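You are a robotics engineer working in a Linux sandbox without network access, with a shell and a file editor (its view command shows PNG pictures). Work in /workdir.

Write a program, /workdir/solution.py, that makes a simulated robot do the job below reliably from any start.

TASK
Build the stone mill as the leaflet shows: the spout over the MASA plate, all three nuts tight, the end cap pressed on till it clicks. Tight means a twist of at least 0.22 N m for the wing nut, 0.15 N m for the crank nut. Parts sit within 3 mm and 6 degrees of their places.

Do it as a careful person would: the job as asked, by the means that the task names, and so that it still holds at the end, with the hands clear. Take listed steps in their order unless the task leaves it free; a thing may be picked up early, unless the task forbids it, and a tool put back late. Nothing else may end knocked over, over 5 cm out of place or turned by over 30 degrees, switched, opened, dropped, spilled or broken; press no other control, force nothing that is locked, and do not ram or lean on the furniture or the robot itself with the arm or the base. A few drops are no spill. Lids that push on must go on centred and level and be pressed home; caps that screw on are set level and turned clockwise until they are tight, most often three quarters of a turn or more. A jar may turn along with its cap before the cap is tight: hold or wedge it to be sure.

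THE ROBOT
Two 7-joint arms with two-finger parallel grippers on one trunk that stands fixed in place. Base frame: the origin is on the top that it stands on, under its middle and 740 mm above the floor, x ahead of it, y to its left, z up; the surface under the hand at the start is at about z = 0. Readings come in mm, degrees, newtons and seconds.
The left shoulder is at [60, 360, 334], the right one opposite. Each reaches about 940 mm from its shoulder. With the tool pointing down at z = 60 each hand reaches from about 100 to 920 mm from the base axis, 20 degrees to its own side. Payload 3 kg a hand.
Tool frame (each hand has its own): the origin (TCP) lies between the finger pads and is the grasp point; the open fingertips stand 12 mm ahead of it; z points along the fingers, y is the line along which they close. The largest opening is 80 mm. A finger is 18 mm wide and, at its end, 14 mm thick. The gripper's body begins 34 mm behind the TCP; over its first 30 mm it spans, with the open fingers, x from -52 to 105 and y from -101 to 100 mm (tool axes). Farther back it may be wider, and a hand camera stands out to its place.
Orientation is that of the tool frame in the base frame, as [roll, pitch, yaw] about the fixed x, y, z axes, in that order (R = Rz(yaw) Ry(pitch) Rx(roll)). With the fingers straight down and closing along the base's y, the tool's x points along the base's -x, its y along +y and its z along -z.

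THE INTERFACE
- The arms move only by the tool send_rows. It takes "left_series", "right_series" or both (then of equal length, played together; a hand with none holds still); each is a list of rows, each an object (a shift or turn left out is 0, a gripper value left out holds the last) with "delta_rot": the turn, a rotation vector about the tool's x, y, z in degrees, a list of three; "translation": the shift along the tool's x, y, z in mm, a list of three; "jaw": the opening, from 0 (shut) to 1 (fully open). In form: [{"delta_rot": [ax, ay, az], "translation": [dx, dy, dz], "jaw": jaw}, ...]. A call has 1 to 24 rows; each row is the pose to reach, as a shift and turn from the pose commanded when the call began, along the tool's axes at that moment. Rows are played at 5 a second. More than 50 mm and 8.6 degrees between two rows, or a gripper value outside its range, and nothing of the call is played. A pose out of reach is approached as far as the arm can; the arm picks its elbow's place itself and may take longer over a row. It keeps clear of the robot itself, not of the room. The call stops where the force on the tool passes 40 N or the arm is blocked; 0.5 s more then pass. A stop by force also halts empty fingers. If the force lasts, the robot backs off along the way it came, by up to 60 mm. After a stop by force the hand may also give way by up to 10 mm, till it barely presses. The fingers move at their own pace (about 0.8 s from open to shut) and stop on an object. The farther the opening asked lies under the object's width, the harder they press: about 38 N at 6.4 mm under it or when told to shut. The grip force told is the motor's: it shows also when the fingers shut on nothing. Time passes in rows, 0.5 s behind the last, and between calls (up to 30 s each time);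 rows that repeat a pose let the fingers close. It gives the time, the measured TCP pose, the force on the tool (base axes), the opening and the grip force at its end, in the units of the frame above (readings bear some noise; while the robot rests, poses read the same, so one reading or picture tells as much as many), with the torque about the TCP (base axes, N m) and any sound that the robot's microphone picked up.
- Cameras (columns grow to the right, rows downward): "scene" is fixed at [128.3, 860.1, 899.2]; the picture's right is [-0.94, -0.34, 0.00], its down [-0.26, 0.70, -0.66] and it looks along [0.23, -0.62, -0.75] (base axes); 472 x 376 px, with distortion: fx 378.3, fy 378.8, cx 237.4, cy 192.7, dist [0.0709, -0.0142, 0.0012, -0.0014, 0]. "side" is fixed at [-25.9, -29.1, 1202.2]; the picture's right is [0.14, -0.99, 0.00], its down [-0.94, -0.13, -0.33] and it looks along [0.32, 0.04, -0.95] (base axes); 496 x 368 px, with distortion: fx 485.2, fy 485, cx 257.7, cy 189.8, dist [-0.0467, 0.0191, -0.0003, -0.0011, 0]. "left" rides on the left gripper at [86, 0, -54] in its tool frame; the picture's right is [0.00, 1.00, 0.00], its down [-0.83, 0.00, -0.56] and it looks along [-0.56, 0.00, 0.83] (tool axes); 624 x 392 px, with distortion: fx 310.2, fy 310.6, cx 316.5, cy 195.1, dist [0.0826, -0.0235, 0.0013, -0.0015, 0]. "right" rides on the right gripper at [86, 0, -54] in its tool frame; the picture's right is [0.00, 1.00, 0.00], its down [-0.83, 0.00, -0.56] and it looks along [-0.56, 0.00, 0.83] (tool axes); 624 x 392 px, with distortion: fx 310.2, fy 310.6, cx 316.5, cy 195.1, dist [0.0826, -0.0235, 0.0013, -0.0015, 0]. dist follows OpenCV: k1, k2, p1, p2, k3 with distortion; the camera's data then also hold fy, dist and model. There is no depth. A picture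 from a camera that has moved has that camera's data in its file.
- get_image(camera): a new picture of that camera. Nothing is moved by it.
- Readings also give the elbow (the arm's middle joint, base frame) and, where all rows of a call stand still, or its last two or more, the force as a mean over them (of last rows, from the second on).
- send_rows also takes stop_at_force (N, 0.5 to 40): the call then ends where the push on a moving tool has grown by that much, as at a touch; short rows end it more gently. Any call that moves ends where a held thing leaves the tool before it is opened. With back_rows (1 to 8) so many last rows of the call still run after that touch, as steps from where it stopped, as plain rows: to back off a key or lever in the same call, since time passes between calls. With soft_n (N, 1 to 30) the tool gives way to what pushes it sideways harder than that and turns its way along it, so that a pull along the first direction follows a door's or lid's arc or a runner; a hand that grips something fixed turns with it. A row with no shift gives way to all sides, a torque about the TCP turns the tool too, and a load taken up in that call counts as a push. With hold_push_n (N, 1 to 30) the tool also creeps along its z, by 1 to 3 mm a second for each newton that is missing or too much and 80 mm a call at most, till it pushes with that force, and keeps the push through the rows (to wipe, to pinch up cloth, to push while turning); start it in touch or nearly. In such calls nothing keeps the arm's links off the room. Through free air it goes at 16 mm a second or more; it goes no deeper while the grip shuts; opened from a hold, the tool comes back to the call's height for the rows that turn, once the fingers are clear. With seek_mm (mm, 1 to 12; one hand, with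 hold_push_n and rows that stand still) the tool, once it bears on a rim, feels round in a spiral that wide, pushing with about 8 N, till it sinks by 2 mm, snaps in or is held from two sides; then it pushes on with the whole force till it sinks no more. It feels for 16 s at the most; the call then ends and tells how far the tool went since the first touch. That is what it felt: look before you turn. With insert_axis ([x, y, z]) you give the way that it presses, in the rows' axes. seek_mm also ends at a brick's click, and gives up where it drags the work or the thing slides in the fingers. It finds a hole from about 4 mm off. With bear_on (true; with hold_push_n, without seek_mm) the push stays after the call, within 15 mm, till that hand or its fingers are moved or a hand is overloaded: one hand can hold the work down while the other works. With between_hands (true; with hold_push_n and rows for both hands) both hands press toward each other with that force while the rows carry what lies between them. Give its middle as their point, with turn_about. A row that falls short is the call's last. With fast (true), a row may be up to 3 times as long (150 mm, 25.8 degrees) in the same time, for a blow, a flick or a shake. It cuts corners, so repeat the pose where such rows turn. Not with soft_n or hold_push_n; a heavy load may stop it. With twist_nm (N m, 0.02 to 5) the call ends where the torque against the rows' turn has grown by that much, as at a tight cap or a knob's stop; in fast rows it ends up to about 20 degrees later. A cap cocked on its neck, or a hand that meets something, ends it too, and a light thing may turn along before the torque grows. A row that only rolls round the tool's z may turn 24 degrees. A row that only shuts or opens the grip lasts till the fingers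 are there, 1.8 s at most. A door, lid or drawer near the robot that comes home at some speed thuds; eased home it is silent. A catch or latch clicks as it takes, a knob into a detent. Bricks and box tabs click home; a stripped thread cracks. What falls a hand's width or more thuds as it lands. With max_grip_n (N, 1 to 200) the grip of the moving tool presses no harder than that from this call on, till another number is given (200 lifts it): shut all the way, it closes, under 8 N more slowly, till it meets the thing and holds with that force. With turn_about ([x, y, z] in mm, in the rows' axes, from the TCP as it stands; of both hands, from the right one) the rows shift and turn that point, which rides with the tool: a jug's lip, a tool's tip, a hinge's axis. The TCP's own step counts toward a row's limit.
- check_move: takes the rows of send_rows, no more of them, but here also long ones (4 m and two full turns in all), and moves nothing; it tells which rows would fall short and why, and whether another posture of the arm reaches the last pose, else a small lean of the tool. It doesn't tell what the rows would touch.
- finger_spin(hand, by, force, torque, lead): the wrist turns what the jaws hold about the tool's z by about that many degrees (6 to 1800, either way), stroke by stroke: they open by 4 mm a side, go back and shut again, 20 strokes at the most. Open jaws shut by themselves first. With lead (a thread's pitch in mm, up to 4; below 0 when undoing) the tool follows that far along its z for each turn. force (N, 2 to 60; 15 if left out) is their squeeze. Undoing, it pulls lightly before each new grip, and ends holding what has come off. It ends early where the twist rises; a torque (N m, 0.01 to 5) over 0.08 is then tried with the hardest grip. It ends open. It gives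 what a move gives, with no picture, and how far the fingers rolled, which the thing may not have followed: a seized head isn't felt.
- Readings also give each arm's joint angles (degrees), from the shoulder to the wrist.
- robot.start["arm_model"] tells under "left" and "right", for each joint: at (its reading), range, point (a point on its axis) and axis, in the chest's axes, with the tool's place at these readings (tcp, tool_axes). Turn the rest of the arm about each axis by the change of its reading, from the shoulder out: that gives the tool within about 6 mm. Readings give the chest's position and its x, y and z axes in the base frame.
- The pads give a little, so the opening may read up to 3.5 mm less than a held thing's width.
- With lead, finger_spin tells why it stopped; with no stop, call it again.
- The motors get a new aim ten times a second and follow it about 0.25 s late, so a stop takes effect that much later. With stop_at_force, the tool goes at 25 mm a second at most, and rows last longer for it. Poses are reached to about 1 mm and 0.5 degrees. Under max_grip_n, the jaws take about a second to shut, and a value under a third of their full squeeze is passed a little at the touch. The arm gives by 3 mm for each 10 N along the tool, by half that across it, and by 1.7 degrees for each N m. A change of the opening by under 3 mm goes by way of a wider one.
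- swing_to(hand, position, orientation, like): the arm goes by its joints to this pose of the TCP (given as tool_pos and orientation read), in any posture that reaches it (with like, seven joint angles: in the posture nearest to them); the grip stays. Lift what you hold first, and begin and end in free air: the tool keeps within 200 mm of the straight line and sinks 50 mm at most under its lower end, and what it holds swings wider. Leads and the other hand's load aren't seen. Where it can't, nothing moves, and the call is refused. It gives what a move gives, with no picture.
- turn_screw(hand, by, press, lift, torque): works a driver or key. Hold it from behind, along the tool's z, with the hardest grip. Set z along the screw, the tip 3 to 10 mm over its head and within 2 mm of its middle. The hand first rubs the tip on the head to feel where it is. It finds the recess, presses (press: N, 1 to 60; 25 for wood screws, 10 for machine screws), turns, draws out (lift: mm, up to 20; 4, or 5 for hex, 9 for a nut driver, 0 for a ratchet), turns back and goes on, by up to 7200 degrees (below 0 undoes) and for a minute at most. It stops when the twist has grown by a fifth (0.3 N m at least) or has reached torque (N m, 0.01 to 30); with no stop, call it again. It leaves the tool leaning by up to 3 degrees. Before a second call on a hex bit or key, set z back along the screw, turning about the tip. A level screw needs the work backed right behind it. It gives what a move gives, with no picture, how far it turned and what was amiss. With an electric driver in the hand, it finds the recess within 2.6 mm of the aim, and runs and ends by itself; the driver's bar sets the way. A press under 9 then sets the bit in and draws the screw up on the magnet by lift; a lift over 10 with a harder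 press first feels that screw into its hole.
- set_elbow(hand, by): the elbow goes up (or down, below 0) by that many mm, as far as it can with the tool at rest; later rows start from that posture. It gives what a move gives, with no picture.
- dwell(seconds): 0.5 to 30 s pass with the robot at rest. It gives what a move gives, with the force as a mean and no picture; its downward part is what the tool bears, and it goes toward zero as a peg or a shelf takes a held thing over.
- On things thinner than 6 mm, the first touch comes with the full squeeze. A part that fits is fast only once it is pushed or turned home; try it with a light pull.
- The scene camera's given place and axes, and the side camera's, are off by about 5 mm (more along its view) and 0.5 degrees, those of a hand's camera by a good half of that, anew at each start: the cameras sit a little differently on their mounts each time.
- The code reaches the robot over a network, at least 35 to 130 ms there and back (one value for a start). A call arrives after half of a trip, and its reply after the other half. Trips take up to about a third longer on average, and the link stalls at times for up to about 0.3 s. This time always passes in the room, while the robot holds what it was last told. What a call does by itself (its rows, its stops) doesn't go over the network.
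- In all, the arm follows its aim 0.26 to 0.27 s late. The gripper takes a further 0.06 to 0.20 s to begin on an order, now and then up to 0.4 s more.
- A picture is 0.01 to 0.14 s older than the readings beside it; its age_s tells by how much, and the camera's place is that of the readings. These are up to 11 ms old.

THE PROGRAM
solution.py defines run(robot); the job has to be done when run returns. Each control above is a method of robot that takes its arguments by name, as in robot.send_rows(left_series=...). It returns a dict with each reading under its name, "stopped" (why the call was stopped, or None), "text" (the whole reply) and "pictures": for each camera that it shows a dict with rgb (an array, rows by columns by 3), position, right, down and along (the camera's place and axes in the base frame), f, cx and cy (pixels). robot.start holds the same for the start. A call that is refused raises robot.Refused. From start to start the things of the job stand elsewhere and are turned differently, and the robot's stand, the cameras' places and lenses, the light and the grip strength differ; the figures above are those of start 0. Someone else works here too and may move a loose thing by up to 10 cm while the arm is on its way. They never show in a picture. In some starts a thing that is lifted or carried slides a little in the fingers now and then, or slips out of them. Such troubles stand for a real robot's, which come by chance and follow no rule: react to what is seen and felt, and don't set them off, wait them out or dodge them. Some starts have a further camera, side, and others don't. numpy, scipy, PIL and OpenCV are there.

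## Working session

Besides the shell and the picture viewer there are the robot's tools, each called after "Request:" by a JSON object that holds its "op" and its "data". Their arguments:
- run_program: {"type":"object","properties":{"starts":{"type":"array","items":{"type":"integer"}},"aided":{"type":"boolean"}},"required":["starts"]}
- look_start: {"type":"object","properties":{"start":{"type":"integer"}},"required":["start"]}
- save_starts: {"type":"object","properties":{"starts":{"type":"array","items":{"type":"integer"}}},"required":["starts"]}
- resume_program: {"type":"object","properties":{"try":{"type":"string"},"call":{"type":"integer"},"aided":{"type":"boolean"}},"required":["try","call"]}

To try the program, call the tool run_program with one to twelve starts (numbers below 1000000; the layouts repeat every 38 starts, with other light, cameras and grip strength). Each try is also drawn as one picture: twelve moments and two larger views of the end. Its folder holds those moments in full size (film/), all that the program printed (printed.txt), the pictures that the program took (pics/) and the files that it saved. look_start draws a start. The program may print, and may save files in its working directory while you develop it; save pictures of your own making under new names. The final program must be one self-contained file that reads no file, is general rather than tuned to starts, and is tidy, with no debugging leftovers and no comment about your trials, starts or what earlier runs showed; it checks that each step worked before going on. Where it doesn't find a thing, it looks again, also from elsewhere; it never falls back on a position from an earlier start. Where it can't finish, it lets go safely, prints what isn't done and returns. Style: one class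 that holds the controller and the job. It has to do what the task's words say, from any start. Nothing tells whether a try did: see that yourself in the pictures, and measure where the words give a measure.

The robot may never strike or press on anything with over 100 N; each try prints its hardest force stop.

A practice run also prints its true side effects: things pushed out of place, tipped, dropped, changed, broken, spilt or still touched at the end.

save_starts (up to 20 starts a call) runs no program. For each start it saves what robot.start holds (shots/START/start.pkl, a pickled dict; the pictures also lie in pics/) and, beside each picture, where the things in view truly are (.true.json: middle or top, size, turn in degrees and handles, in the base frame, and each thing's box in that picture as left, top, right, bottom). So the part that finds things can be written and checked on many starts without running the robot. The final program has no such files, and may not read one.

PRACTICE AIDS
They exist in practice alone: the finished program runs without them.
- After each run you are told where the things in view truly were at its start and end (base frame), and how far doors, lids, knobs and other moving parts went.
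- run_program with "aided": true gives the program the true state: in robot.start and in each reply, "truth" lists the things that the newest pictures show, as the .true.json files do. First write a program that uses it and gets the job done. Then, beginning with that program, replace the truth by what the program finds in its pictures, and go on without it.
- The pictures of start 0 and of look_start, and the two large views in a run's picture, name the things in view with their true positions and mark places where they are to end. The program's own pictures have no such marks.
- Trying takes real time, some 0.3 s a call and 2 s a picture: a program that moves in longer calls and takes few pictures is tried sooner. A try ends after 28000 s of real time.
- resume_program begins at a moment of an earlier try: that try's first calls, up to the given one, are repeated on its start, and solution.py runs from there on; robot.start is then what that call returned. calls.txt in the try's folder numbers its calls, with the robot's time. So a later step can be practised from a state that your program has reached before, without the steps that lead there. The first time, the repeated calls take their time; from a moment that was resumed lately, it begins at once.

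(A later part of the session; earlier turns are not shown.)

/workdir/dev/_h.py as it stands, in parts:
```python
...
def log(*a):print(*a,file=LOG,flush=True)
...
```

```bash
cd /workdir; cat src/o_plan.py src/p_steps.py src/q_work.py
```

```text
    # ------------------------------------------------------------ choosing a hand and a grasp

    def grasp_gaps(self, part, poses, tools, openings, rise):
        """The room that the hand has on its way up from each tool pose, with the part left at each pose."""
        seated = [other for other in self.parts.values() if other.seated and other is not part]
        near = [(other.shape, other.pose) for other in seated]
        loose = self.bodies([other.name for other in seated + [part]]) + self.stand
        itself, back = [(part.shape, np.eye(4))], inv(poses)
        gap = np.full(len(tools), 40.0)
        for height in np.linspace(0, rise, int(rise / 20) + 2):
            rows = np.flatnonzero(gap > 0)
            if not len(rows):
                break
            placed = raised(tools[rows], height)
            local, fingers = back[rows] @ placed, placed_fingers(placed, openings[rows])
            snug = np.min([body_distance(near, fingers, 10), fingers[..., 2],
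                           body_distance(itself, placed_fingers(local, openings[rows]), 10)], 0) - FINGER_BALLS[:, 3]
            gap[rows] = np.min([gap[rows], 100 * snug.min(1), self.gaps(fingers, FINGER_BALLS[:, 3], loose, -50),
                                self.gaps(placed_balls(placed, HAND_BALLS), HAND_BALLS[:, 3], near + loose),
                                (body_distance(itself, placed_balls(local, HAND_BALLS), 60) - HAND_BALLS[:, 3]).min(1) + 3], 0)
        return gap

    def stations(self, part, poses, grasps, rise):
        """How hard it is for each hand to come down on the part at each pose with each grasp, and its joints above."""
        poses, size = np.array(poses), (2, len(poses), len(grasps))
        tools = (poses[:, None] @ np.array([grasp.pose for grasp in grasps])).reshape(-1, 4, 4)
        _, first, same = np.unique(np.round(tools.reshape(-1, 16) * 100 + 0.123), True, True, axis=0)
        openings = np.array([grasp.opening for grasp in grasps])[first % len(grasps)]
        gap = self.grasp_gaps(part, poses[first // len(grasps)], tools[first], openings, rise)
        roomy = np.flatnonzero(gap > 2)
        joints, costs = np.zeros((2, len(first), 7)), np.full((2, len(first)), np.inf)
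        chains = np.stack([raised(tools[first[roomy]], height) for height in np.linspace(rise, 0, int(rise / 70) + 2)], 1)
        for k, hand in enumerate(self.HANDS if len(roomy) else ()):
            joints[k, roomy], costs[k, roomy] = self.postures(hand, chains)
        costs += (np.clip(14 - gap, 0, 20) / 7) ** 2
        return Record(poses=poses, grasps=grasps, costs=costs[:, same].reshape(size), joints=joints[:, same].reshape(*size, 7))

    @staticmethod
    def handiest(stations, count):
        """The same stations with only the grasps that suit them best."""
        costs = stations.costs.min((0, 1)) + [grasp.cost for grasp in stations.grasps]
        keep = [k for k in np.argsort(costs)[:count] if np.isfinite(costs[k])]
        return Record(poses=stations.poses, grasps=[stations.grasps[k] for k in keep],
                      costs=stations.costs[:, :, keep], joints=stations.joints[:, :, keep])

    @staticmethod
    def transfer_costs(starts, ends):
        """The cost of each transfer, by hand, pose at the start, pose at the end and grasp."""
        swivel = np.abs(starts.joints[:, :, None] - ends.joints[:, None])[..., [2, 4]].sum(-1) / 150
        return starts.costs[:, :, None] + ends.costs[:, None] + swivel + [grasp.cost for grasp in starts.grasps]

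    def best_transfer(self, starts, ends, costs, final):
        h, _, i, k = np.unravel_index(costs.argmin(), costs.shape)
        return Record(hand=self.HANDS[h], grasp=starts.grasps[k], pose=ends.poses[i], cost=costs.min(), final=final,
                      pick_joints=starts.joints[h, 0, k], place_joints=ends.joints[h, i, k])

    @staticmethod
    def pick_rise(part):
        return max(60.0, apply(part.pose, part.kind.balls[:, :3])[:, 2].max() + 15)

    def seat_stations(self, part, step):
        ends = self.handiest(self.stations(part, step.poses, [g for g in part.kind.grasps if g.exact], step.rise), 300)
        if not ends.grasps:
            raise Trouble(f"no hand can reach the seat of the {part.name}")
        return ends

    def plan_direct(self, part, ends):
        starts = self.stations(part, [part.pose], ends.grasps, self.pick_rise(part))
        return self.best_transfer(starts, ends, self.transfer_costs(starts, ends), True)

    def free_poses(self, part):
        """Poses on the open table in which the part can be put down, in groups by place, the handiest first."""
        spots = table_grid((160, 600), (self.base[1, 3] - 500, self.base[1, 3] + 440), 25).reshape(-1, 3)
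        yaws = range(0, part.kind.outline_period or part.kind.period or 1, 15 if part.kind.period == 90 else 30)
        poses = np.array([[shift(*spot) @ turn(z=yaw) @ part.kind.rest for yaw in yaws] for spot in spots])
        balls = part.kind.balls[::max(1, len(part.kind.balls) // 40)]
        bodies = self.bodies([part.name]) + self.stand + [(KEEP_FREE, self.base)]
        room = self.gaps(placed_balls(poses.reshape(-1, 4, 4), balls), balls[:, 3] + 20, bodies, -500).reshape(len(spots), -1)
        costs = np.hypot(spots[:, 0] - 400, (spots[:, 1] - part.pose[1, 3] / 2) / 2) / 150 - room.max(1) / 15
        chosen = []
        for k in np.argsort(costs):
            if room[k].max() > 0 and all(norm(spots[k] - spots[other]) > 90 for other in chosen):
                chosen.append(k)
        return [poses[k, room[k] > 0] for k in chosen[:10]]

    def plan_relay(self, part, ends):
        """The best transfer to a spot on the table from which the seat can be reached; its cost is that of both ways."""
        starts = self.handiest(self.stations(part, [part.pose], part.kind.grasps, self.pick_rise(part)), 12)
        ends, best = self.handiest(ends, 16), Record(cost=np.inf)
        for tried, poses in enumerate(self.free_poses(part) if starts.grasps else ()):
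            onward = self.transfer_costs(self.stations(part, poses, ends.grasps, self.pick_rise(part)), ends).min((0, 2, 3))
            for k in np.argsort(onward)[:3]:
                if onward[k] < best.cost:
                    spots = self.stations(part, like_poses(poses[k], part.kind), starts.grasps, 40)
                    relay = self.best_transfer(starts, spots, self.transfer_costs(starts, spots) + onward[k], False)
                    best = min(best, relay, key=lambda transfer: transfer.cost)
            if best.cost < starts.costs.min() + ends.costs.min() + 4 + tried:
                break
        return best

    def plan_transfer(self, part, step):
        """The best way to take the part to its seat, or else to a spot from which there is one."""
        ends = self.seat_stations(part, step)
        best = self.plan_direct(part, ends)
        if best.cost > ends.costs.min() + 6 + 6 * part.relays:
            relay = self.plan_relay(part, ends)
            best = relay if relay.cost + 3 < best.cost else best
        if np.isinf(best.cost):
            raise Trouble(f"no hand can take hold of the {part.name}")
        return best

    # ------------------------------------------------------------ where each part belongs

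    def on_spindle(self, height):
        """The pose on the spindle's axis at this height; the spindle leans until the bush is in."""
        spindle = self.parts["spindle"]
        return (spindle.pose if spindle.seated else raised(self.base, SPINDLE_FOOT)) @ shift(z=height - SPINDLE_FOOT)

    def step_for(self, part):
        """The poses in which the part is let go, and the way down to them from where it first meets its mate.

        The way is a list of points that rise; short tells how far the part slides on by itself.
        """
        name, mill, top = part.sort, self.base, SPINDLE_FOOT + SPINDLE.high[2]
        runner, crank = self.parts["runner stone"], self.parts["crank"]
        short = {"runner stone": 7, "feed worm": 6}.get(name, 0)
        if name == "wing nut":
            taken = [other.pose[:3, 3] for other in self.parts.values() if other.sort == name and other.seated]
            posts = [mill @ shift(0, y, 163) for y in (POST_Y, -POST_Y)]
            seat = next(post for post in posts if all(norm(post[:3, 3] - place) > 50 for place in taken))
            way = [seat @ shift(z=2)]
        elif name in ("grip", "end cap"):
            pin = crank.pose @ shift(-CRANK_ARM)
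            seat, way = pin @ shift(z=9.7 if name == "grip" else 70), [pin @ shift(z=CRANK.high[2])]
        elif name in ("trough", "bed stone", "spindle"):
            height, entry = {"trough": (18, 34), "bed stone": (21.5, 42), "spindle": (SPINDLE_FOOT, 52)}[name]
            seat, way = raised(mill, height), [raised(mill, entry)]
        elif name == "hopper":
            seat = shift(*runner.pose[:2, 3], 79.5)
            way = [raised(seat, top - 79.5)]
        elif name == "bridge":
            seat, way = raised(mill, 140) @ turn(z=90), [raised(mill, 168), self.on_spindle(184), self.on_spindle(top)]
        elif name == "bush":
            seat, way = raised(mill, 140), [raised(mill, 154), self.on_spindle(160), self.on_spindle(top)]
        else:
            height = {"runner stone": 51.5, "feed worm": 61.5, "crank": SPINDLE_FOOT + 162, "crank nut": top - 2}[name]
            seat, way = self.on_spindle(height + short), [self.on_spindle(top)]
        period = {"spindle": 5, "crank": 90, "wing nut": 15}.get(name, part.kind.period or 15)
        way = np.array([pose[:3, 3] for pose in [seat] + way])
        return Record(poses=[seat @ turn(z=angle) for angle in range(0, 360, period)], way=way, short=short,
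                      rise=way[-1, 2] + 14 - seat[2, 3])

    # ------------------------------------------------------------ taking and putting

    def note(self, *what):
        pass

    def held_body(self, view):
        load = self.load[view.hand]
        return [(load.part.shape, view.tool @ load.pose)] if load else []

    def localise(self, view):
        """Corrects the view's and the tool's pose by where the base shows in the view."""
        screens = [body for body in self.bodies() if body[0] is not BASE] + self.held_body(view)
        base, support = fit_pose([view], BASE, self.base, (0.6, 0.6, 0.4, 0.1, 0.1, 0.1), screens, shift(*view.tool[:3, 3]), 0)
        self.note("drift", untwist(inv(self.base) @ base), support)
        view.camera, view.tool = self.base @ inv(base) @ view.camera, self.base @ inv(base) @ view.tool
        self.bias[view.hand] = inv(view.reading) @ view.tool

    def fit_held(self, view, pose, spread, searches):
        """The held part's pose in the tool's frame that suits the view best, and its support."""
        shape = self.load[view.hand].part.shape
        fitted, support = fit_pose([view], shape, view.tool @ pose, spread, pivot=view.tool, searches=searches)
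        return inv(view.tool) @ fitted, support

    def check_hold(self, view):
        """Follows the held part where it has slid in the fingers."""
        load = self.load[view.hand]
        near, support = self.fit_held(view, load.seen, SNUG, 1)
        far, far_support = self.fit_held(view, load.seen, (3, 0.5, 3, 1.5, 5, 2), 2)
        self.note("slid", untwist(near @ inv(load.seen)), support, untwist(far @ inv(load.seen)), far_support, load.support)
        seen = far if far_support > 1.2 * support + 0.02 else near
        load.pose, load.seen = seen @ inv(load.seen) @ load.pose, seen

    def pick(self, part, move):
        hand, grasp = move.hand, move.grasp
        self.set_jaws(hand, grasp.opening)
        self.travel(hand, move.pick_joints)
        rise, before = self.pick_rise(part), part.pose
        score = self.refit(part, [self.look(hand)])
        self.note("hover fit", untwist(inv(before) @ part.pose), score)
        goal = part.pose @ grasp.pose
        self.glide(hand, raised(goal, rise))
        stopped = self.glide(hand, raised(goal, 8), 5, stop_at_force=6) or self.glide(hand, goal, 1.5, stop_at_force=4)
        self.set_jaws(hand, 0)
        view, before = self.look(hand), part.pose
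        score = self.refit(part, [view])
        self.note("closed fit", untwist(inv(before) @ part.pose), score, self.opening(hand), grasp.width)
        load = self.load[hand] = Record(part=part, pose=inv(view.tool) @ part.pose, grasp=grasp, opening=self.opening(hand))
        load.seen, load.support = self.fit_held(view, load.pose, SNUG, 0)
        self.note("grasp", untwist(load.pose @ grasp.pose), untwist(load.seen @ inv(load.pose)))
        self.glide(hand, raised(self.tool(hand), rise), 12)

    def holding(self, hand, pose):
        """The tool pose that puts the held part at this pose."""
        return pose @ inv(self.load[hand].pose)

    def carried(self, hand):
        return self.tool(hand) @ self.load[hand].pose

    def release(self, hand, rise):
        load = self.load[hand]
        load.part.pose, self.load[hand] = self.carried(hand), None
        self.set_jaws(hand, load.grasp.opening)
        self.glide(hand, raised(self.tool(hand), rise), 15)

    def put_down(self, part, move):
        hand = move.hand
        self.travel(hand, move.place_joints)
        self.check_hold(self.look(hand))
        self.glide(hand, self.holding(hand, raised(move.pose, 12)), 15)
        self.glide(hand, self.holding(hand, raised(move.pose, -2)), 1, stop_at_force=3)
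        self.release(hand, self.pick_rise(Record(pose=move.pose, kind=part.kind)))
        part.pose = move.pose
        part.relays += 1
        score = self.refit(part, [self.look(hand)])
        self.note("put down", untwist(inv(move.pose) @ part.pose), score)

    def sight_mate(self, view):
        """Fits the lean and turn of what the held part is to go on."""
        spindle, crank = self.parts["spindle"], self.parts["crank"]
        if crank.seated:
            mate, spread = crank, (0.5, 0.5, 0.3, 0.7, 0.7, 6)
        elif spindle.seated:
            mate, spread = spindle, (0.3, 0.3, 0.1, 1.2, 1.2, 4)
        else:
            return
        before = mate.pose
        mate.pose, support = fit_pose([view], mate.shape, mate.pose, spread, self.bodies([mate.name]) + self.held_body(view))
        self.note("mate", untwist(inv(before) @ mate.pose), untwist(inv(self.base) @ mate.pose), support)

    def feel_in(self, hand, seat, way):
        """Lowers the held part along its way. Where it comes to stand on a rim, it is tried again a little aside."""
        sort = self.load[hand].part.kind
        steps, turns = np.arange(-8, 8.1, 0.5), np.arange(-9, 9.1, 1.5) if sort.square else [0.0]
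        offsets = np.stack(np.meshgrid(steps, steps, turns, indexing="ij"), -1)
        scale = np.array([1, 1, np.radians(sort.square)]) / 1.6

        def pose_at(height, offset):
            x, y = (np.interp(height, way[:, 2], way[:, k]) + offset[k] for k in (0, 1))
            return shift(x, y, height) @ turn(z=offset[2]) @ shift(*-seat[:3, 3]) @ seat

        def touch(offset, start):
            heights = np.arange(start, seat[2, 3] - 3.5 * (not sort.short) - 0.5, -1)
            self.follow(hand, [self.holding(hand, pose_at(z, offset)) for z in heights], stop_at_force=3)
            pose = self.carried(hand)
            tried = np.r_[(pose - pose_at(pose[2, 3], np.zeros(3)))[:2, 3], wrap(yaw_of(pose) - yaw_of(seat))]
            self.note("touch", pose[2, 3] - seat[2, 3], tried, self.state[hand + "_force"])
            return tried, pose[2, 3]

        rim = np.inf
        tried, height = touch(np.zeros(3), way[-1, 2] + 3)
        for _ in range(30):
            if height < seat[2, 3] + 2:
                return
            if height < rim - 1.8:
                middle = tried if np.isfinite(rim) else 0
                chances, rim = (1 + (((offsets - middle) / (1.2, 1.2, 1.5)) ** 2).sum(-1) / 4) ** -3, height
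            before = height
            self.wiggle(hand, lambda offset, depth: pose_at(height - depth, tried + offset))
            tried, height = touch(tried, self.carried(hand)[2, 3] - 0.5)
            if height > before - 1.8 and height >= seat[2, 3] + 2:
                chances *= 1 - 0.8 * np.exp(-(((offsets - tried) * scale) ** 2).sum(-1) ** 2)
                aim = offsets.reshape(-1, 3)[ndimage.gaussian_filter(chances, (2, 2, 0.7), mode="constant").argmax()]
                self.follow(hand, [self.holding(hand, pose_at(height + 3, offset)) for offset in (tried, tried, aim)])
                tried, height = touch(aim, height + 2)
        raise Trouble(f"the {self.load[hand].part.name} would not go down")

    def wiggle(self, hand, pose_at):
        angles = np.arange(16) * np.pi / 4
        radii = np.interp(np.arange(16), (0, 4, 12, 15), (0.3, 1.2, 1.2, 0))
        self.follow(hand, [self.holding(hand, pose_at(r * np.array([np.cos(a), np.sin(a), 0]), 1.2)) for a, r in zip(angles, radii)])

    def seat(self, part, move):
        hand = move.hand
        self.travel(hand, move.place_joints)
        for _ in range(2):
            view = self.look(hand)
            self.localise(view)
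            self.check_hold(view)
            self.sight_mate(view)
            step = self.step_for(part)
            seat = min(step.poses, key=lambda pose: norm(untwist(inv(move.pose) @ pose)))
            self.glide(hand, self.holding(hand, shift(*step.way[-1] + (0, 0, 5) - seat[:3, 3]) @ seat), 10)
        self.feel_in(hand, seat, step.way)
        self.note("seated at", untwist(inv(self.base) @ self.carried(hand)))
        return step, seat

    def finish(self, part, move, step, seat):
        hand = move.hand
        self.release(hand, step.rise)
        part.pose, part.seated = seat @ shift(z=-step.short), True
        view = self.look(hand)
        self.localise(view)
        pose, support = fit_pose([view], part.shape, part.pose, (1.5, 1.5, 1.5, 1, 1, 3), self.bodies([part.name]))
        self.note("lies at", untwist(inv(self.base) @ pose), support)
        part.pose = pose

    def fit_part(self, part):
        while True:
            move = self.plan_transfer(part, self.step_for(part))
            self.note("plan", part.name, move.hand, move.final, move.cost, untwist(move.grasp.pose @ DOWN))
            self.pick(part, move)
            if move.final:
                break
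            self.put_down(part, move)
        self.finish(part, move, *self.seat(part, move))

    def hold_cost(self, part):
        starts = self.stations(part, [part.pose], part.kind.grasps, self.pick_rise(part))
        return (starts.costs + [grasp.cost for grasp in starts.grasps]).min()

    def make_room(self):
        """Moves aside those parts which the growing mill would put out of reach."""
        places, later = [part.pose for part in self.parts.values()], []
        for part in self.parts.values():
            step = self.step_for(part)
            if norm(apply(part.pose, part.shape.middle)[:2] - self.base[:2, 3]) < 300 and part.sort != "trough":
                ends = self.seat_stations(part, step)
                cost = self.plan_direct(part, ends).cost - ends.costs.min() if part.sort == "spindle" else self.hold_cost(part)
                later.append((part, ends, cost))
            part.pose, part.seated = raised(step.poses[0], -step.short), True
        for part, place in zip(self.parts.values(), places):
            part.pose, part.seated = place, False
        for part, ends, cost in later:
            self.note("room", part.name, cost, self.hold_cost(part))
            if cost > max(self.hold_cost(part) + 2, 5):
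                move = self.plan_relay(part, ends)
                if np.isfinite(move.cost):
                    self.pick(part, move)
                    self.put_down(part, move)
```

```bash
cd /workdir; cat dev/hook_base.py dev/h8.py dev/lg.py
```

```text
import pickle,time,os,json,sys,traceback
np.set_printoptions(precision=1,suppress=True,linewidth=200)
LOG=open('log.txt','w') if os.path.basename(os.getcwd())!='workdir' else sys.stdout
def log(*a):print(*a,file=LOG,flush=True)
KEYS=('mount','bias','base','parts','fixtures','wall','clutter','load','extra')
class Dev(MillBuilder):
    nv=0;nc=0;tag='';extra=None
    def call(self,control,**a):
        t=time.time();h=a.get('hand') or ('left' if 'left_series' in a else 'right');t0=self.state['t']
        try:r=super().call(control,**a)
        except self.robot.Refused as e:
            log('  REFUSED',control,e);raise
        self.nc+=1;s=self.state
        x={k:v for k,v in a.items() if 'series' not in k and k not in('hand','position','orientation','like')}
        if control=='swing_to':x=f"like{np.array(a['like'])} q{self.joints(h)}"
        if control=='send_rows':r0=a[h+'_series'];x=f"n{len(r0)} {np.array(r0[-1]['translation'])}{np.array(r0[-1]['delta_rot'])} {x or ''}"
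        tx=' '.join(l for l in r['text'].split('\n') if not any(l.startswith(k) for k in('left_','right_','chest','t: ','stopped (')) and 'joints allow' not in l)
        log(f"  #{self.nc} {s['t']:.1f} {control[:5]} {h[0]} {x or ''} -> {s[h+'_tool_pos']} {s[h+'_orientation']} F{s[h+'_force']} M{s[h+'_moment']} o{s[h+'_opening']} g{s[h+'_grip_force']} {r['stopped'] or ''} {tx[:400]}")
        return r
    def look(self,hand):
        v=super().look(hand);self.nc+=1
        v.tag=self.tag+'-'+sys._getframe(1).f_code.co_name
        d={k:x for k,x in vars(v).items() if k!='tones'};d['rgb']=cv2.imencode('.png',v.rgb)[1]
        d['world']={n:(p.pose,p.seated) for n,p in self.parts.items()};d['load']={h:l and (l.part.name,l.pose) for h,l in self.load.items()};d['base']=self.base
        pickle.dump(d,open(f'v{self.nc:03d}_{v.tag.replace(" ","")}.pkl','wb'));log(f'  #{self.nc} look',hand,v.tag)
        return v
    def save(self,name):
        pickle.dump({'nc':self.nc,**{k:getattr(self,k) for k in KEYS}},open(f'ck_{name.replace(" ","")}.pkl','wb'));log('CHECKPOINT',name,self.nc)
    def restore(self,f):
        d=pickle.load(open(f,'rb'))
        for k,v in d.items():setattr(self,k,v)
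        for p in self.parts.values():
            for k,v in vars(self.new_part(p.name)).items():
                if k in('kind','shape') or not hasattr(p,k):setattr(p,k,v)
    def inspect(self,part):
        self.tag=part.name;r=super().inspect(part);log('INSPECT',part.name,part.proven,f'{part.support:.2f} {part.agreement:.2f}',None if part.pose is None else (part.pose[:2,3],round(yaw_of(part.pose),1)));return r
    def note(self,*a):log('   ',*[np.round(x,2).tolist() if isinstance(x,(np.ndarray,float,np.floating)) else x for x in a])
    def fit_part(self,part):
        self.tag=part.name;log('PART',part.name);super().fit_part(part);self.save(part.name)
    def cheat(self):
        s=self.s=int(os.getcwd().split('_start')[1].split('/')[0]);w=pickle.load(open('/workdir/dev/worlds.pkl','rb'))[s%38]
        self.base=w['base'];self.wall=w['wall'];bx,by=self.base[:2,3]
        self.fixtures={'base':(BASE,self.base),'leaflet':(LEAFLET,w['leaflet']),'div':(solid(block((-96,96),(-55,2),(0,88)),lathe([(0,102),(52,60)],190,-194),lathe([(0,90),(58,60)],-60,-179)),shift(bx+30,by-506))}
        for n,P in w['parts'].items():self.parts[n].pose=P;self.parts[n].proven=True
        self.park('right');views=[]
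        for h,k in(('left',1),('right',-1)):
            for d in((-100,120*k,0),(60,0,0),(-60,-60*k,0)):views+=self.look_from_above([h],self.base[:3,3]+d,380)
        self.calibrate(views);self.fixtures['base']=(BASE,self.base);log('CAL',self.base[:2,3],yaw_of(self.base),[untwist(m) for m in self.mount.values()]);self.save('cheat')
def tryit(f,*a):
    try:f(*a);return True
    except Exception:log(traceback.format_exc());print('ERR',f.__name__);return False
def carry(b,p):
    b.tag=p.name;log('PART',p.name)
    while True:
        m=b.plan_transfer(p,b.step_for(p));b.note('plan',p.name,m.hand,m.final,m.cost,untwist(m.grasp.pose@DOWN));b.pick(p,m)
        if m.final:return m
        b.put_down(p,m)
def hover(b,p,m):
    h=m.hand;b.travel(h,m.place_joints)
    for _ in range(2):
        v=b.look(h);b.localise(v);b.check_hold(v);b.sight_mate(v);st=b.step_for(p)
        seat=min(st.poses,key=lambda P:norm(untwist(inv(m.pose)@P)))
        b.glide(h,b.holding(h,shift(*st.way[-1]+(0,0,5)-seat[:3,3])@seat),10)
    return st,seat
def taps(b,h,seat,depth,n):
    for k in range(n):
        b.glide(h,b.holding(h,raised(seat,-depth)),1,stop_at_force=3);P=b.carried(h);b.note('tap',untwist(inv(seat)@P),b.state[h+'_force'])
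        if k<n-1:b.glide(h,b.holding(h,raised(seat,P[2,3]-seat[2,3]+3)),3)
def nut(b,own):
    p=min((b.parts[n] for n in ORDER[8:10]),key=b.hold_cost);m=carry(b,p);h=m.hand;st,seat=hover(b,p,m);b.save('nuthover')
    taps(b,h,seat,14,4);b.look(h)
    if own:
        for k in range(8):
            q=b.joints(h)[6];room=min(330,(b.arms[h].limits[1][6]-q-8))
            log('room',room,b.arms[h].limits[:,6],b.arms[h].axes[6]@b.arms[h].tool[:3,2])
            n=int(room/23)+1;s=b.play(h,[turn(z=room*(i+1)/n) for i in range(n)],hold_push_n=3,twist_nm=.3)
            b.look(h)
            if s:break
            b.load[h]=None;b.set_jaws(h,55);b.play(h,[turn(z=-24*(i+1)) for i in range(15)] if b.joints(h)[6]-360>b.arms[h].limits[0][6]+3 else [turn(z=-22.5*(i+1)) for i in range(8)]);b.set_jaws(h,0)
    else:
        b.load[h]=None
        for k in range(3):
            r=b.call('finger_spin',hand=h,by=720,force=20,torque=.3,lead=2);log(r['text'][-500:]);b.look(h)
    b.load[h]=None;b.expect(h,None);b.set_jaws(h,55);b.glide(h,raised(b.tool(h),60));b.look(h);p.pose=seat;p.seated=True;b.save('nut')
def gripcap(b):
    c=b.parts['crank'];b.inspect(c);c.seated=True
    b.fit_part(b.parts['grip'])
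    p=b.parts['end cap'];m=carry(b,p);h=m.hand;st,seat=hover(b,p,m);b.save('caphover')
    taps(b,h,seat,10,3);b.look(h)
    for f in(8,15,25):
        b.glide(h,raised(b.tool(h),-12),1,stop_at_force=f);b.note('press',untwist(inv(seat)@b.carried(h)))
    b.look(h);b.release(h,50);b.look(h)
def creep(b):
    h='right';b.glide(h,raised(b.tool(h),100))
    for n in(1,2,4,4,1):
        T=b.reading(h);b.play(h,[np.eye(4)]*n,hold_push_n=3);b.note('creep',untwist(inv(T)@b.reading(h)))
    b.expect(h,None)
def trough(b):
    p=b.parts['trough'];m=carry(b,p);h=m.hand
    for k in range(3):
        b.check_hold(b.look(h));b.note('hang',untwist(b.load[h].pose@m.grasp.pose),b.state['t'])
        if k<2:b.call('dwell',seconds=6)
    b.finish(p,m,*b.seat(p,m));b.save('trough')
def chain(b,names):
    for n in names:b.fit_part(b.parts[n])
def run(robot):
    b=Dev(robot);b.cheat()
    if b.s in(6,10):
        if b.s==6:tryit(creep,b)
        b.tag='room';tryit(b.make_room) and tryit(trough,b) and tryit(chain,b,ORDER[1:5])
    else:
        tryit(nut,b,b.s==1);b.load={h:None for h in b.HANDS};tryit(gripcap,b)
import sys,re,glob
f=glob.glob(f'/workdir/runs/{sys.argv[1]}*/log.txt')[0];a=sys.argv[2] if len(sys.argv)>2 else '';b=sys.argv[3] if len(sys.argv)>3 else None
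full=len(sys.argv)>4
on=not a;n=0
for l in open(f):
    if not on and a in l:on=True
    elif on and b and b in l:break
    if not on:continue
    l=l.rstrip()
    if ' swing ' in l and 'stopped' not in l:n+=1;continue
    if n:print(f'  ({n} swings)');n=0
    if ' look ' in l:l=' '.join(l.split()[:2])
    l=re.sub(r'stopped \(\w+ hand\): ','STOP ',l).replace('(the readings are from after the stop); the commanded pose is now the measured one','').replace('send_ ','').replace("'stop_at_force'",'saf')
    l=re.sub(r'(left|right)? ?joints allow.*?\]','',l)
    l=re.sub(r'\s+',' ',l).replace('[ ','[').replace(', ',' ')
    if not full:
        if l.startswith(' #') and 'look' not in l and 'STOP' not in l and 'seek' not in l and 'spin' not in l and 'finge' not in l:continue
        if ' look' in l:continue
    print(l[:330])
```

```bash
cd /workdir; python3 dev/lg.py 016_start6 "CHECKPOINT cheat" "XXXX" full | cut -c1-220 | head -60
```

```text
CHECKPOINT cheat 20
 #21 38.5 r n4 [56.3 -0.3 -82.8][0.1 -0.1 0.2] -> [315.3 89.7 386.1] [-179.8 -34.1 179.8] F[0.7 0.1 -0.8] M[-0.01 0.01 -0.03] o80.1 g0.1 head pan tilt: [7.7 64.2]
 #22 39.3 r n1 [0. 0. 0.][0. 0. 0.] {'hold_push_n': 3} -> [314.3 89.5 385.2] [-179.8 -34.1 179.8] F[-0.2 -0.6 -0.2] M[0.0 0.02 -0.03] o80.1 g0.1 head pan tilt: [7.7 64.2]
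 creep [0.32 -0.2 1.31 0.0 -0.0 -0.0]
 #23 40.3 r n2 [0. 0. 0.][0. 0. 0.] {'hold_push_n': 3} -> [312.9 89.2 383.5] [-179.8 -34.1 179.8] F[-0.1 -0.7 -0.2] M[0.01 0.03 -0.01] o80.1 g0.1 head pan tilt: [7.7 64.2]
 creep [0.21 -0.3 2.19 0.0 -0.0 -0.0]
 #24 41.7 r n4 [0. 0. 0.][0. 0. 0.] {'hold_push_n': 3} -> [310.2 89.3 379.6] [-179.8 -34.1 179.8] F[0.0 -0.4 -0.9] M[-0.03 0.02 -0.01] o80.1 g0.1 head pan tilt: [7.7 64.2]
 creep [0.05 0.11 4.74 0.0 -0.0 -0.0]
 #25 43.0 r n4 [0. 0. 0.][0. 0. 0.] {'hold_push_n': 3} -> [307.2 89.9 374.7] [-179.8 -34.1 179.8] F[-0.4 -0.2 0.3] M[-0.02 0.02 0.02] o80.1 g0.0 head pan tilt: [7.7 64.2]
 creep [-0.26 0.61 5.74 0.0 -0.0 -0.0]
 #26 43.8 r n1 [0. 0. 0.][0. 0. 0.] {'hold_push_n': 3} -> [306.9 89.8 373.8] [-179.8 -34.1 179.8] F[-0.5 -0.3 -0.3] M[-0.01 0.0 0.0] o80.1 g0.0 head pan tilt: [7.7 64.2]
 creep [-0.26 -0.1 0.91 0.0 -0.0 -0.0]
 room spindle inf 1.15
 #27 67.0 l n1 [0. 0. 0.][0. 0. 0.] -> [262.4 792.2 468.2] [180.0 -0.2 -85.1] F[0.2 0.1 0.3] M[0.04 0.0 0.01] o28.2 g0.1 head pan tilt: [7.7 64.2]
  (8 swings)
#36 look
 hover fit [0.0 -1.85 -1.75 -0.37 0.0 0.0] 0.58
 #37 85.1 l n1 [-1. -0.6 1.3][0.1 -0. 0.4] -> [190.3 35.9 74.2] [179.9 22.0 -88.5] F[0.1 -0.5 0.2] M[-0.01 -0.01 0.02] o28.2 g0.1 head pan tilt: [7.7 64.2]
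 #38 87.9 l n11 [19.5 0. 48.2][0. -0. -0.] {saf: 6} -> [189.5 35.1 23.3] [179.9 22.0 -88.4] F[-0.9 0.3 0.4] M[0.01 0.02 0.03] o28.2 g0.0 head pan tilt: [7.7 64.2]
 #39 89.7 l n6 [3. -0.1 7.4][-0. 0. -0.] {saf: 4} -> [189.2 35.3 15.2] [179.9 22.0 -88.4] F[-0.2 0.3 -0.5] M[0.06 -0.02 0.02] o28.2 g0.1 head pan tilt: [7.7 64.2]
 #40 90.8 l n1 [0. 0. 0.][0. 0. 0.] -> [189.2 35.2 15.3] [179.9 22.0 -88.4] F[-1.1 1.0 0.2] M[0.03 -0.01 -0.01] o11.9 g27.4 head pan tilt: [7.7 64.2]
#41 look
 closed fit [0.0 0.44 -2.84 -0.3 0.0 -0.0] 0.3 11.9 12
 grasp [-2.51 0.35 1.77 0.1 0.03 0.3] [-0.04 -0.01 -0.07 -0.0 -0.09 0.02]
 #42 93.2 l n6 [-22.6 0.7 -56.3][-0. 0. 0.] -> [188.6 35.6 74.8] [179.9 22.0 -88.4] F[0.0 0.0 -1.4] M[-0.03 -0.02 0.01] o11.9 g28.2 head pan tilt: [7.7 64.2]
  (8 swings)
 REFUSED swing_to it found no way there; nothing moved
 #51 119.9 l n24 [99.1 -95.1 162.1][2.9 2.2 10.8] -> [301.6 -340.9 154.4] [-177.6 22.0 142.9] F[0.1 0.0 -1.3] M[0.01 -0.01 0.01] o11.9 g27.7 left hand out of reach approached as far as the arm can: row 22 (row 22: the ar
 REFUSED swing_to it found no way there; nothing moved
 #52 120.8 l n15 [63.9 -44. 83.2][0.5 0.2 7.4] -> [301.6 -340.9 154.5] [-177.6 22.0 142.9] F[0.5 0.0 -2.1] M[0.03 0.0 0.02] o11.9 g27.7 left hand out of reach approached as far as the arm can: row 1 (row 1: the arm would
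 REFUSED swing_to it found no way there; nothing moved
 #53 121.6 l n15 [63.2 -43.1 83.4][0.5 0.2 7.2] -> [301.6 -340.9 154.5] [-177.6 22.0 142.9] F[0.4 -0.5 -1.5] M[0.03 0.02 0.01] o11.9 g27.6 left hand out of reach approached as far as the arm can: row 1 (row 1: the arm wo
 REFUSED swing_to it found no way there; nothing moved
 #54 122.5 l n15 [63.2 -43.1 83.4][0.5 0.2 7.2] -> [301.6 -340.9 154.5] [-177.6 22.0 142.9] F[-0.5 0.7 -0.7] M[-0.02 0.01 0.0] o11.9 g27.9 left hand out of reach approached as far as the arm can: row 1 (row 1: the arm wo
 REFUSED swing_to it found no way there; nothing moved
 #55 123.3 l n15 [63.2 -43.1 83.4][0.5 0.2 7.2] -> [301.6 -340.9 154.5] [-177.6 22.0 142.9] F[-1.1 0.1 -2.1] M[-0.02 0.0 -0.01] o11.9 g28.1 left hand out of reach approached as far as the arm can: row 1 (row 1: the arm w
Traceback (most recent call last):
 File "solution.py" line 1814 in tryit
 try:f(*a);return True
 ~^^^^
 File "solution.py" line 1762 in make_room
 self.put_down(part move)
 ~~~~~~~~~~~~~^^^^^^^^^^^^
 File "solution.py" line 1640 in put_down
 self.travel(hand move.place_joints)
 ~~~~~~~~~~~^^^^^^^^^^^^^^^^^^^^^^^^^
 File "solution.py" line 1173 in travel
 raise Trouble(f"there is no free way for the {hand} arm")
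RuntimeError: there is no free way for the left arm
```

```bash
cd /workdir; python3 dev/lg.py 016_start10 "CHECKPOINT cheat" "XXXX" | grep -v STOP | cut -c1-170 | head -70
```

```text
CHECKPOINT cheat 17
 room spindle inf 2.15
  (8 swings)
 hover fit [0.0 0.34 -1.85 -0.13 -0.0 0.0] 0.57
 closed fit [0.0 0.76 0.42 0.18 0.0 0.0] 0.3 11.9 12
 grasp [0.95 0.18 -0.03 0.07 0.07 -0.14] [-0.04 0.02 -0.13 0.01 0.25 -0.04]
  (8 swings)
 slid [-0.05 -0.08 -0.13 0.04 0.23 0.08] 0.46 [-0.11 -0.17 -0.77 0.12 -0.14 0.15] 0.5 0.4
 put down [0.0 -0.27 -0.46 -0.08 0.0 0.0] 0.56
 room runner stone 0.15 0.18
 room feed worm 0.31 0.13
 room first wing nut 0.14 0.18
 room second wing nut 0.41 0.33
 room grip 1.85 1.8
PART trough
 plan trough left True 1.77 [59.83 -50.2 17.5 -0.0 -0.0 -130.0]
  (2 swings)
 hover fit [-1.1 -0.47 0.0 -0.0 0.0 -0.88] 0.39
 closed fit [-0.77 0.84 0.0 -0.0 0.0 0.63] 0.28 3.9 3
 grasp [0.7 -0.73 0.32 -0.08 -0.05 -0.49] [0.03 0.02 0.0 0.06 -0.08 0.05]
 slid [0.02 0.03 0.09 -0.1 -0.01 0.01] 0.4 [0.91 0.03 0.32 0.55 -0.54 0.21] 0.4 0.43
 hang [0.72 -0.7 0.41 -0.19 -0.06 -0.48] 124.7
 slid [0.01 0.01 0.03 -0.02 0.0 -0.0] 0.4 [0.42 0.09 0.45 0.56 -0.9 0.03] 0.46 0.43
 hang [0.73 -0.69 0.44 -0.21 -0.06 -0.48] 131.7
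 slid [0.01 0.01 0.02 0.0 0.0 -0.01] 0.4 [0.89 0.04 0.22 0.65 -0.45 0.22] 0.41 0.43
 hang [0.74 -0.68 0.46 -0.21 -0.06 -0.49] 138.5
  (5 swings)
 drift [-0.02 -0.0 0.03 -0.0 0.0 -0.0] 0.15
 slid [0.18 0.01 0.19 -0.21 0.07 0.42] 0.18 [0.31 -0.03 -0.08 -0.52 -2.02 1.34] 0.4 0.43
 drift [-0.02 -0.02 0.05 -0.0 -0.0 -0.0] 0.21
 slid [0.0 0.01 -0.02 0.0 -0.08 0.11] 0.39 [0.02 0.02 0.36 0.15 -0.82 0.14] 0.34 0.43
 touch 16.12 [0.26 -0.46 0.08] [-1.0 -0.5 -0.9]
 touch 13.36 [-0.69 -0.6 0.27] [-0.2 -0.6 -0.8]
 touch 12.94 [-0.8 -0.09 0.09] [-0.1 0.4 -1.7]
 touch 14.03 [-0.96 -0.89 0.16] [-1.6 1.0 -1.1]
 touch 13.0 [-0.65 -0.89 0.18] [-0.6 0.1 -0.7]
 touch 13.09 [-0.69 -0.92 -0.03] [-3.1 3.5 -0.6]
 touch 12.74 [-0.72 -0.68 -0.11] [-3.4 2.9 -0.5]
 touch 13.13 [-0.56 -0.59 0.16] [-1.5 0.0 -1.4]
 touch 13.18 [-1.49 -0.86 0.29] [-1.0 0.6 -1.5]
 touch 13.0 [-0.45 -0.72 0.28] [-3.1 1.4 0.1]
 touch 12.92 [-0.4 -0.64 0.28] [-4.7 1.3 -0.3]
 touch 12.87 [-0.3 -0.6 0.26] [-4.9 1.7 -0.1]
 touch 12.46 [-0.02 -0.3 0.18] [-6.8 2.4 0.9]
 touch 13.04 [-0.61 -0.51 0.06] [-2.4 -0.3 0.1]
 touch 12.82 [-0.83 -0.04 0.1] [-0.9 -0.2 -1.0]
 touch 13.75 [-0.67 -0.64 -0.01] [-2.8 3.5 -1.7]
 touch 12.96 [-0.64 -0.59 -0.02] [-4.1 4.3 1.3]
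 touch 13.33 [-0.99 -0.77 -0.14] [-1.6 0.4 -0.2]
 touch 12.92 [-1.25 -0.63 -0.1] [-0.1 -1.1 -1.2]
 touch 13.53 [-0.78 -0.79 0.08] [-3.8 3.5 -0.1]
 touch 13.03 [-0.8 -0.91 0.08] [-3.8 4.1 -0.6]
 touch 13.41 [-0.99 -0.94 0.17] [-0.6 1.0 -2.0]
 touch 13.2 [-0.96 -0.81 0.18] [0.2 0.4 -1.1]
 touch 14.43 [-0.69 -0.77 -0.0] [-3.4 3.7 -0.3]
 touch 12.81 [-0.82 -0.89 0.27] [-3.5 5.2 -0.4]
 touch 13.03 [-0.9 -0.8 -0.04] [-1.4 1.1 -1.6]
 touch 12.96 [-1.07 -0.82 0.0] [-0.5 -0.3 0.0]
 touch 13.62 [-0.78 -0.83 0.29] [-2.9 2.6 0.6]
 touch 12.92 [-0.81 -0.84 0.18] [-3.5 4.6 0.1]
 touch 13.19 [-0.54 -1.0 0.06] [-1.5 0.6 -1.2]
 touch 12.96 [-0.87 -0.72 0.0] [0.2 -0.8 -1.2]
 touch 14.03 [-0.76 -0.97 0.18] [-3.4 4.0 0.3]
 touch 12.74 [-1.08 -0.87 0.09] [-2.6 4.4 2.7]
 touch 13.26 [-0.82 -0.82 0.16] [-2.5 0.4 -0.3]
 touch 12.96 [-1.08 -0.74 0.0] [-0.3 0.1 0.0]
 touch 13.31 [-0.68 -0.84 0.27] [-3.8 3.4 0.0]
 touch 12.7 [-0.52 -0.81 0.48] [-2.7 3.4 1.3]
 touch 13.32 [-0.68 -0.71 0.17] [-2.2 0.9 -0.4]
 touch 13.1 [-0.75 -0.52 0.28] [-0.1 -0.4 -0.7]
```

```bash
cd /workdir; python3 dev/lg.py 016_start1/ "CHECKPOINT cheat" "CHECKPOINT nut " full 2>/dev/null | sed 's/head pan tilt: \[[^]]*\]//' | cut -c1-250 | head -70; python3 - <<'E'
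import glob
print(glob.glob('/workdir/runs/016_start1*/log.txt'))
E
```

```text
['/workdir/runs/016_start10/log.txt', '/workdir/runs/016_start1/log.txt']
```

```bash
cd /workdir; sed -i "s#f=glob.glob(f'/workdir/runs/{sys.argv\[1\]}\*/log.txt')\[0\]#f=f'/workdir/runs/{sys.argv[1]}/log.txt'#; s#^    print(l\[:330\])#    print(re.sub(r'head pan tilt: \\\\[[^]]*\\\\]','',l)[:330])#" dev/lg.py; tail -2 dev/lg.py; python3 dev/lg.py 016_start1 "CHECKPOINT cheat" "CHECKPOINT nut " full | cut -c1-250 | head -70
```

```text
        if ' look' in l:continue
    print(re.sub(r'head pan tilt: \[[^]]*\]','',l)[:330])
CHECKPOINT cheat 20
PART second wing nut
 plan second wing nut right True 3.37 [0.0 0.0 14.0 0.0 -0.0 180.0]
 #21 37.0 r n1 [0. 0. 0.][0. 0. 0.] -> [310.3 69.8 286.7] [-179.8 -34.2 149.8] F[0.8 0.0 0.0] M[0.02 -0.02 -0.02] o32.7 g0.1
  (4 swings)
#26 look
 hover fit [2.32 0.1 -0.0 -0.0 0.0 0.09] 0.48
 #27 43.7 r n1 [0.8 0.1 -0.5][-0. 0. -0.1] -> [278.5 219.1 74.0] [179.9 -0.1 -118.0] F[-0.9 -1.3 -0.4] M[-0.03 -0.02 0.01] o32.7 g0.1
 #28 46.6 r n11 [0. 0. 52.][0. 0. -0.] {saf: 6} -> [278.6 219.7 23.4] [179.9 -0.1 -118.0] F[-0.5 0.2 0.0] M[-0.01 0.02 0.0] o32.7 g0.1
 #29 48.4 r n6 [-0. -0. 8.][0. -0. 0.] {saf: 4} -> [277.7 219.6 15.1] [179.9 -0.1 -118.0] F[0.3 -0.3 0.9] M[-0.01 0.02 0.02] o32.7 g0.1
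 #30 49.6 r n1 [0. 0. 0.][0. 0. 0.] -> [277.7 219.5 15.1] [179.9 -0.1 -118.0] F[0.6 0.4 -0.4] M[-0.03 0.02 0.0] o14.8 g24.4
#31 look
 closed fit [-0.33 -1.14 0.0 -0.0 0.0 0.05] 0.28 14.8 17
 grasp [-0.35 -0.08 0.11 0.07 -0.06 -0.08] [-0.0 0.0 0.0 -0.01 -0.03 0.0]
 #32 51.8 r n6 [0.2 0.8 -60.1][-0.1 0.1 0.1] -> [277.3 219.6 74.6] [179.9 -0.1 -118.0] F[0.5 -0.2 -1.2] M[-0.01 -0.02 -0.01] o14.8 g23.6
  (4 swings)
#37 look
 drift [-0.16 -0.13 -0.19 0.04 0.0 0.01] 0.75
 slid [0.0 0.01 0.04 0.0 0.02 0.02] 0.36 [0.76 0.01 1.85 0.03 2.76 0.11] 0.64 0.52
 #38 58.5 r n1 [-0.8 0.6 6.8][-0.1 -2.6 -0.1] -> [335.3 141.8 186.0] [179.7 2.9 -179.9] F[-0.2 0.3 -0.1] M[-0.01 0.0 0.0] o14.7 g23.7
#39 look
 drift [-0.22 -0.08 -0.21 0.05 0.02 0.02] 0.77
 slid [-0.0 -0.01 0.01 0.01 0.04 0.01] 0.64 [-0.4 -0.01 0.5 0.06 -1.31 0.03] 0.64 0.52
 #40 60.0 r n1 [-0.3 -0. 0.3][-0. -0.1 -0. ] -> [335.2 141.8 186.2] [179.7 2.8 180.0] F[-0.3 -0.4 -0.2] M[-0.03 -0.01 -0.01] o14.7 g24.0
CHECKPOINT nuthover 40
 #41 61.9 r n21 [1. -0. 21.][0. -0. -0.] {saf: 3} -> [336.9 143.1 181.7] [179.7 2.8 180.0] F[-0.3 0.3 0.1] M[0.0 -0.02 -0.01] o14.7 g23.9 stopped in row 6 (right hand): the force on the tool changed by as much as was asked; the commanded pose now lie
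 tap [-0.73 -1.0 2.74 -0.14 0.08 -0.05] [-0.3 0.3 0.1]
 #42 62.9 r n2 [0.6 -0.9 -3. ][0.1 0.1 -0.1] -> [335.7 142.9 183.9] [-179.9 2.7 -179.9] F[-0.5 0.0 0.3] M[0.0 0.02 0.0] o14.7 g24.3
 #43 64.5 r n20 [0.9 -0. 19.7][-0. 0. 0.] {saf: 3} -> [335.4 141.8 181.6] [-179.8 2.6 -179.9] F[0.8 -0.1 1.1] M[0.0 -0.01 -0.02] o14.7 g24.1 stopped in row 5 (right hand): the force on the tool changed by as much as was asked; the commanded pose now 
 tap [0.83 0.44 2.65 0.35 -0.12 0.03] [0.8 -0.1 1.1]
 #44 65.5 r n2 [-0.9 0.3 -3. ][-0.4 -0.1 0. ] -> [335.9 142.9 185.6] [179.7 2.9 180.0] F[0.6 -0.3 -1.3] M[0.0 0.02 0.01] o14.7 g24.4
 #45 67.3 r n20 [0.9 -0. 19.6][0. -0. -0.] {saf: 3} -> [336.6 142.0 181.6] [179.7 2.8 -180.0] F[-1.1 -0.4 0.4] M[-0.02 -0.03 0.01] o14.7 g24.5 stopped in row 6 (right hand): the force on the tool changed by as much as was asked; the commanded pose no
 tap [-0.43 0.1 2.64 -0.14 0.08 -0.05] [-1.1 -0.4 0.4]
 #46 68.3 r n2 [0.3 0.2 -3. ][0.1 0.1 -0.1] -> [336.4 142.0 184.2] [179.7 2.9 -180.0] F[-0.1 -0.6 0.0] M[0.0 -0.02 -0.01] o14.7 g24.3
 #47 70.1 r n20 [0.9 -0. 19.6][-0. 0. 0.] {saf: 3} -> [335.2 141.5 181.6] [179.7 2.8 -180.0] F[-0.6 0.1 1.1] M[0.01 0.04 0.0] o14.7 g24.6 stopped in row 6 (right hand): the force on the tool changed by as much as was asked; the commanded pose now lie
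 tap [0.97 0.6 2.64 -0.14 0.08 -0.05] [-0.6 0.1 1.1]
#48 look
room 46.900000000000006 [-209. 119.] 1.0
 #49 71.6 r n3 [0. 0. 0.][0. 0. 46.9] {'hold_push_n': 3 'twist_nm': 0.3} -> [335.4 142.3 181.4] [177.8 1.6 133.2] F[0.8 1.1 2.6] M[-0.01 0.02 -0.02] o14.7 g24.2
#50 look
 #51 72.9 r n1 [0. 0. 0.][0. 0. 0.] -> [335.9 141.1 180.2] [177.8 1.5 133.0] F[0.8 0.3 -0.5] M[-0.01 -0.01 0.04] o54.5 g0.1
 #52 75.1 r n8 [0. 0. 0.][-0. -0. -180.] -> [335.0 141.7 180.3] [-178.0 -1.9 -46.5] F[-0.3 1.0 -0.5] M[0.02 -0.02 -0.03] o54.5 g0.1
 #53 76.5 r n1 [0. 0. 0.][0. 0. 0.] -> [334.8 141.6 180.3] [-178.0 -1.9 -46.8] F[-0.9 -1.0 0.3] M[0.02 -0.03 0.0] o13.8 g23.4
room 175.1 [-209. 119.] 1.0
 #54 79.4 r n8 [0. 0. 0.][0. 0. 175.1] {'hold_push_n': 3 'twist_nm': 0.3} -> [335.4 141.3 183.4] [178.0 1.8 137.8] F[-1.9 -3.2 9.4] M[-0.03 0.08 -0.02] o3.1 g24.2
#55 look
 #56 81.4 r n1 [0. 0. 0.][0. 0. 0.] -> [335.4 141.1 183.2] [178.0 1.8 137.7] F[-0.6 -0.4 0.3] M[-0.03 0.06 0.01] o54.9 g0.1
 #57 83.6 r n8 [0. 0. 0.][-0. -0. -180.] -> [335.2 141.8 179.4] [-178.2 -2.0 -41.6] F[-0.5 0.6 0.2] M[0.0 -0.02 -0.04] o54.9 g0.1
 #58 85.0 r n1 [0. 0. 0.][0. 0. 0.] -> [335.3 141.5 179.3] [-178.1 -2.0 -41.8] F[-0.5 -0.4 -0.5] M[-0.02 -0.01 0.01] o13.6 g24.5
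room 178.5 [-209. 119.] 1.0
 #59 87.8 r n8 [0. 0. 0.][0. 0. 178.5] {'hold_push_n': 3 'twist_nm': 0.3} -> [334.0 142.4 179.1] [178.3 1.9 139.5] F[-5.5 1.4 4.0] M[0.06 0.03 0.02] o13.5 g24.2
#60 look
 #61 89.6 r n1 [0. 0. 0.][0. 0. 0.] -> [334.0 142.4 179.1] [178.2 1.9 139.4] F[-0.3 0.3 -0.1] M[-0.01 0.0 0.01] o55.2 g0.0
 #62 91.8 r n8 [0. 0. 0.][-0. -0. -180.] -> [336.9 141.5 178.0] [-178.2 -2.0 -40.1] F[0.7 -0.2 -1.0] M[0.04 0.06 -0.01] o55.2 g0.0
 #63 93.2 r n1 [0. 0. 0.][0. 0. 0.] -> [335.8 140.8 177.7] [-178.2 -2.1 -40.2] F[-1.4 -1.8 -0.2] M[0.01 -0.01 0.03] o13.5 g24.0
room 178.8 [-209. 119.] 1.0
 #64 96.0 r n8 [0. 0. 0.][0. 0. 178.8] {'hold_push_n': 3 'twist_nm': 0.3} -> [333.5 142.9 177.6] [178.4 2.0 141.2] F[-5.8 2.3 2.1] M[-0.02 0.08 -0.01] o13.9 g24.3
#65 look
 #66 97.8 r n1 [0. 0. 0.][0. 0. 0.] -> [333.5 142.8 177.5] [178.4 1.9 140.9] F[-0.8 0.0 0.0] M[0.01 0.0 -0.03] o54.8 g0.0
 #67 100.0 r n8 [0. 0. 0.][-0. -0. -180.] -> [336.8 140.9 175.6] [-178.2 -1.9 -38.7] F[0.9 -0.5 0.6] M[0.0 0.0 -0.01] o54.8 g0.0
 #68 101.2 r n1 [0. 0. 0.][0. 0. 0.] -> [336.6 140.3 176.0] [-178.2 -1.9 -39.1] F[-0.8 -1.5 0.2] M[-0.02 0.02 0.02] o14.0 g24.0
room 179.1 [-209. 119.] 1.0
 #69 104.0 r n8 [0. 0. 0.][0. 0. 179.1] {'hold_push_n': 3 'twist_nm': 0.3} -> [333.1 143.2 175.6] [178.4 1.8 142.1] F[-8.3 4.5 2.3] M[0.04 0.12 0.03] o13.9 g24.1
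#70 look
 #71 105.8 r n1 [0. 0. 0.][0. 0. 0.] -> [333.0 143.2 175.6] [178.4 1.8 142.1] F[-1.1 0.4 -0.1] M[0.03 0.0 0.03] o55.5 g0.0
 #72 108.1 r n8 [0. 0. 0.][-0. -0. -180.] -> [336.2 140.7 174.8] [-178.0 -2.0 -38.2] F[0.3 0.4 -0.6] M[0.04 0.0 -0.02] o55.5 g0.1
 #73 109.5 r n1 [0. 0. 0.][0. 0. 0.] -> [336.2 140.5 174.7] [-178.0 -2.0 -38.2] F[-1.4 -0.9 0.5] M[-0.03 0.0 0.01] o14.6 g23.3
room 178.8 [-209. 119.] 1.0
 #74 112.3 r n8 [0. 0. 0.][0. 0. 178.8] {'hold_push_n': 3 'twist_nm': 0.3} -> [333.2 142.8 174.4] [178.3 1.8 143.0] F[-8.6 2.8 2.1] M[0.01 0.11 -0.01] o14.6 g23.9
#75 look
```

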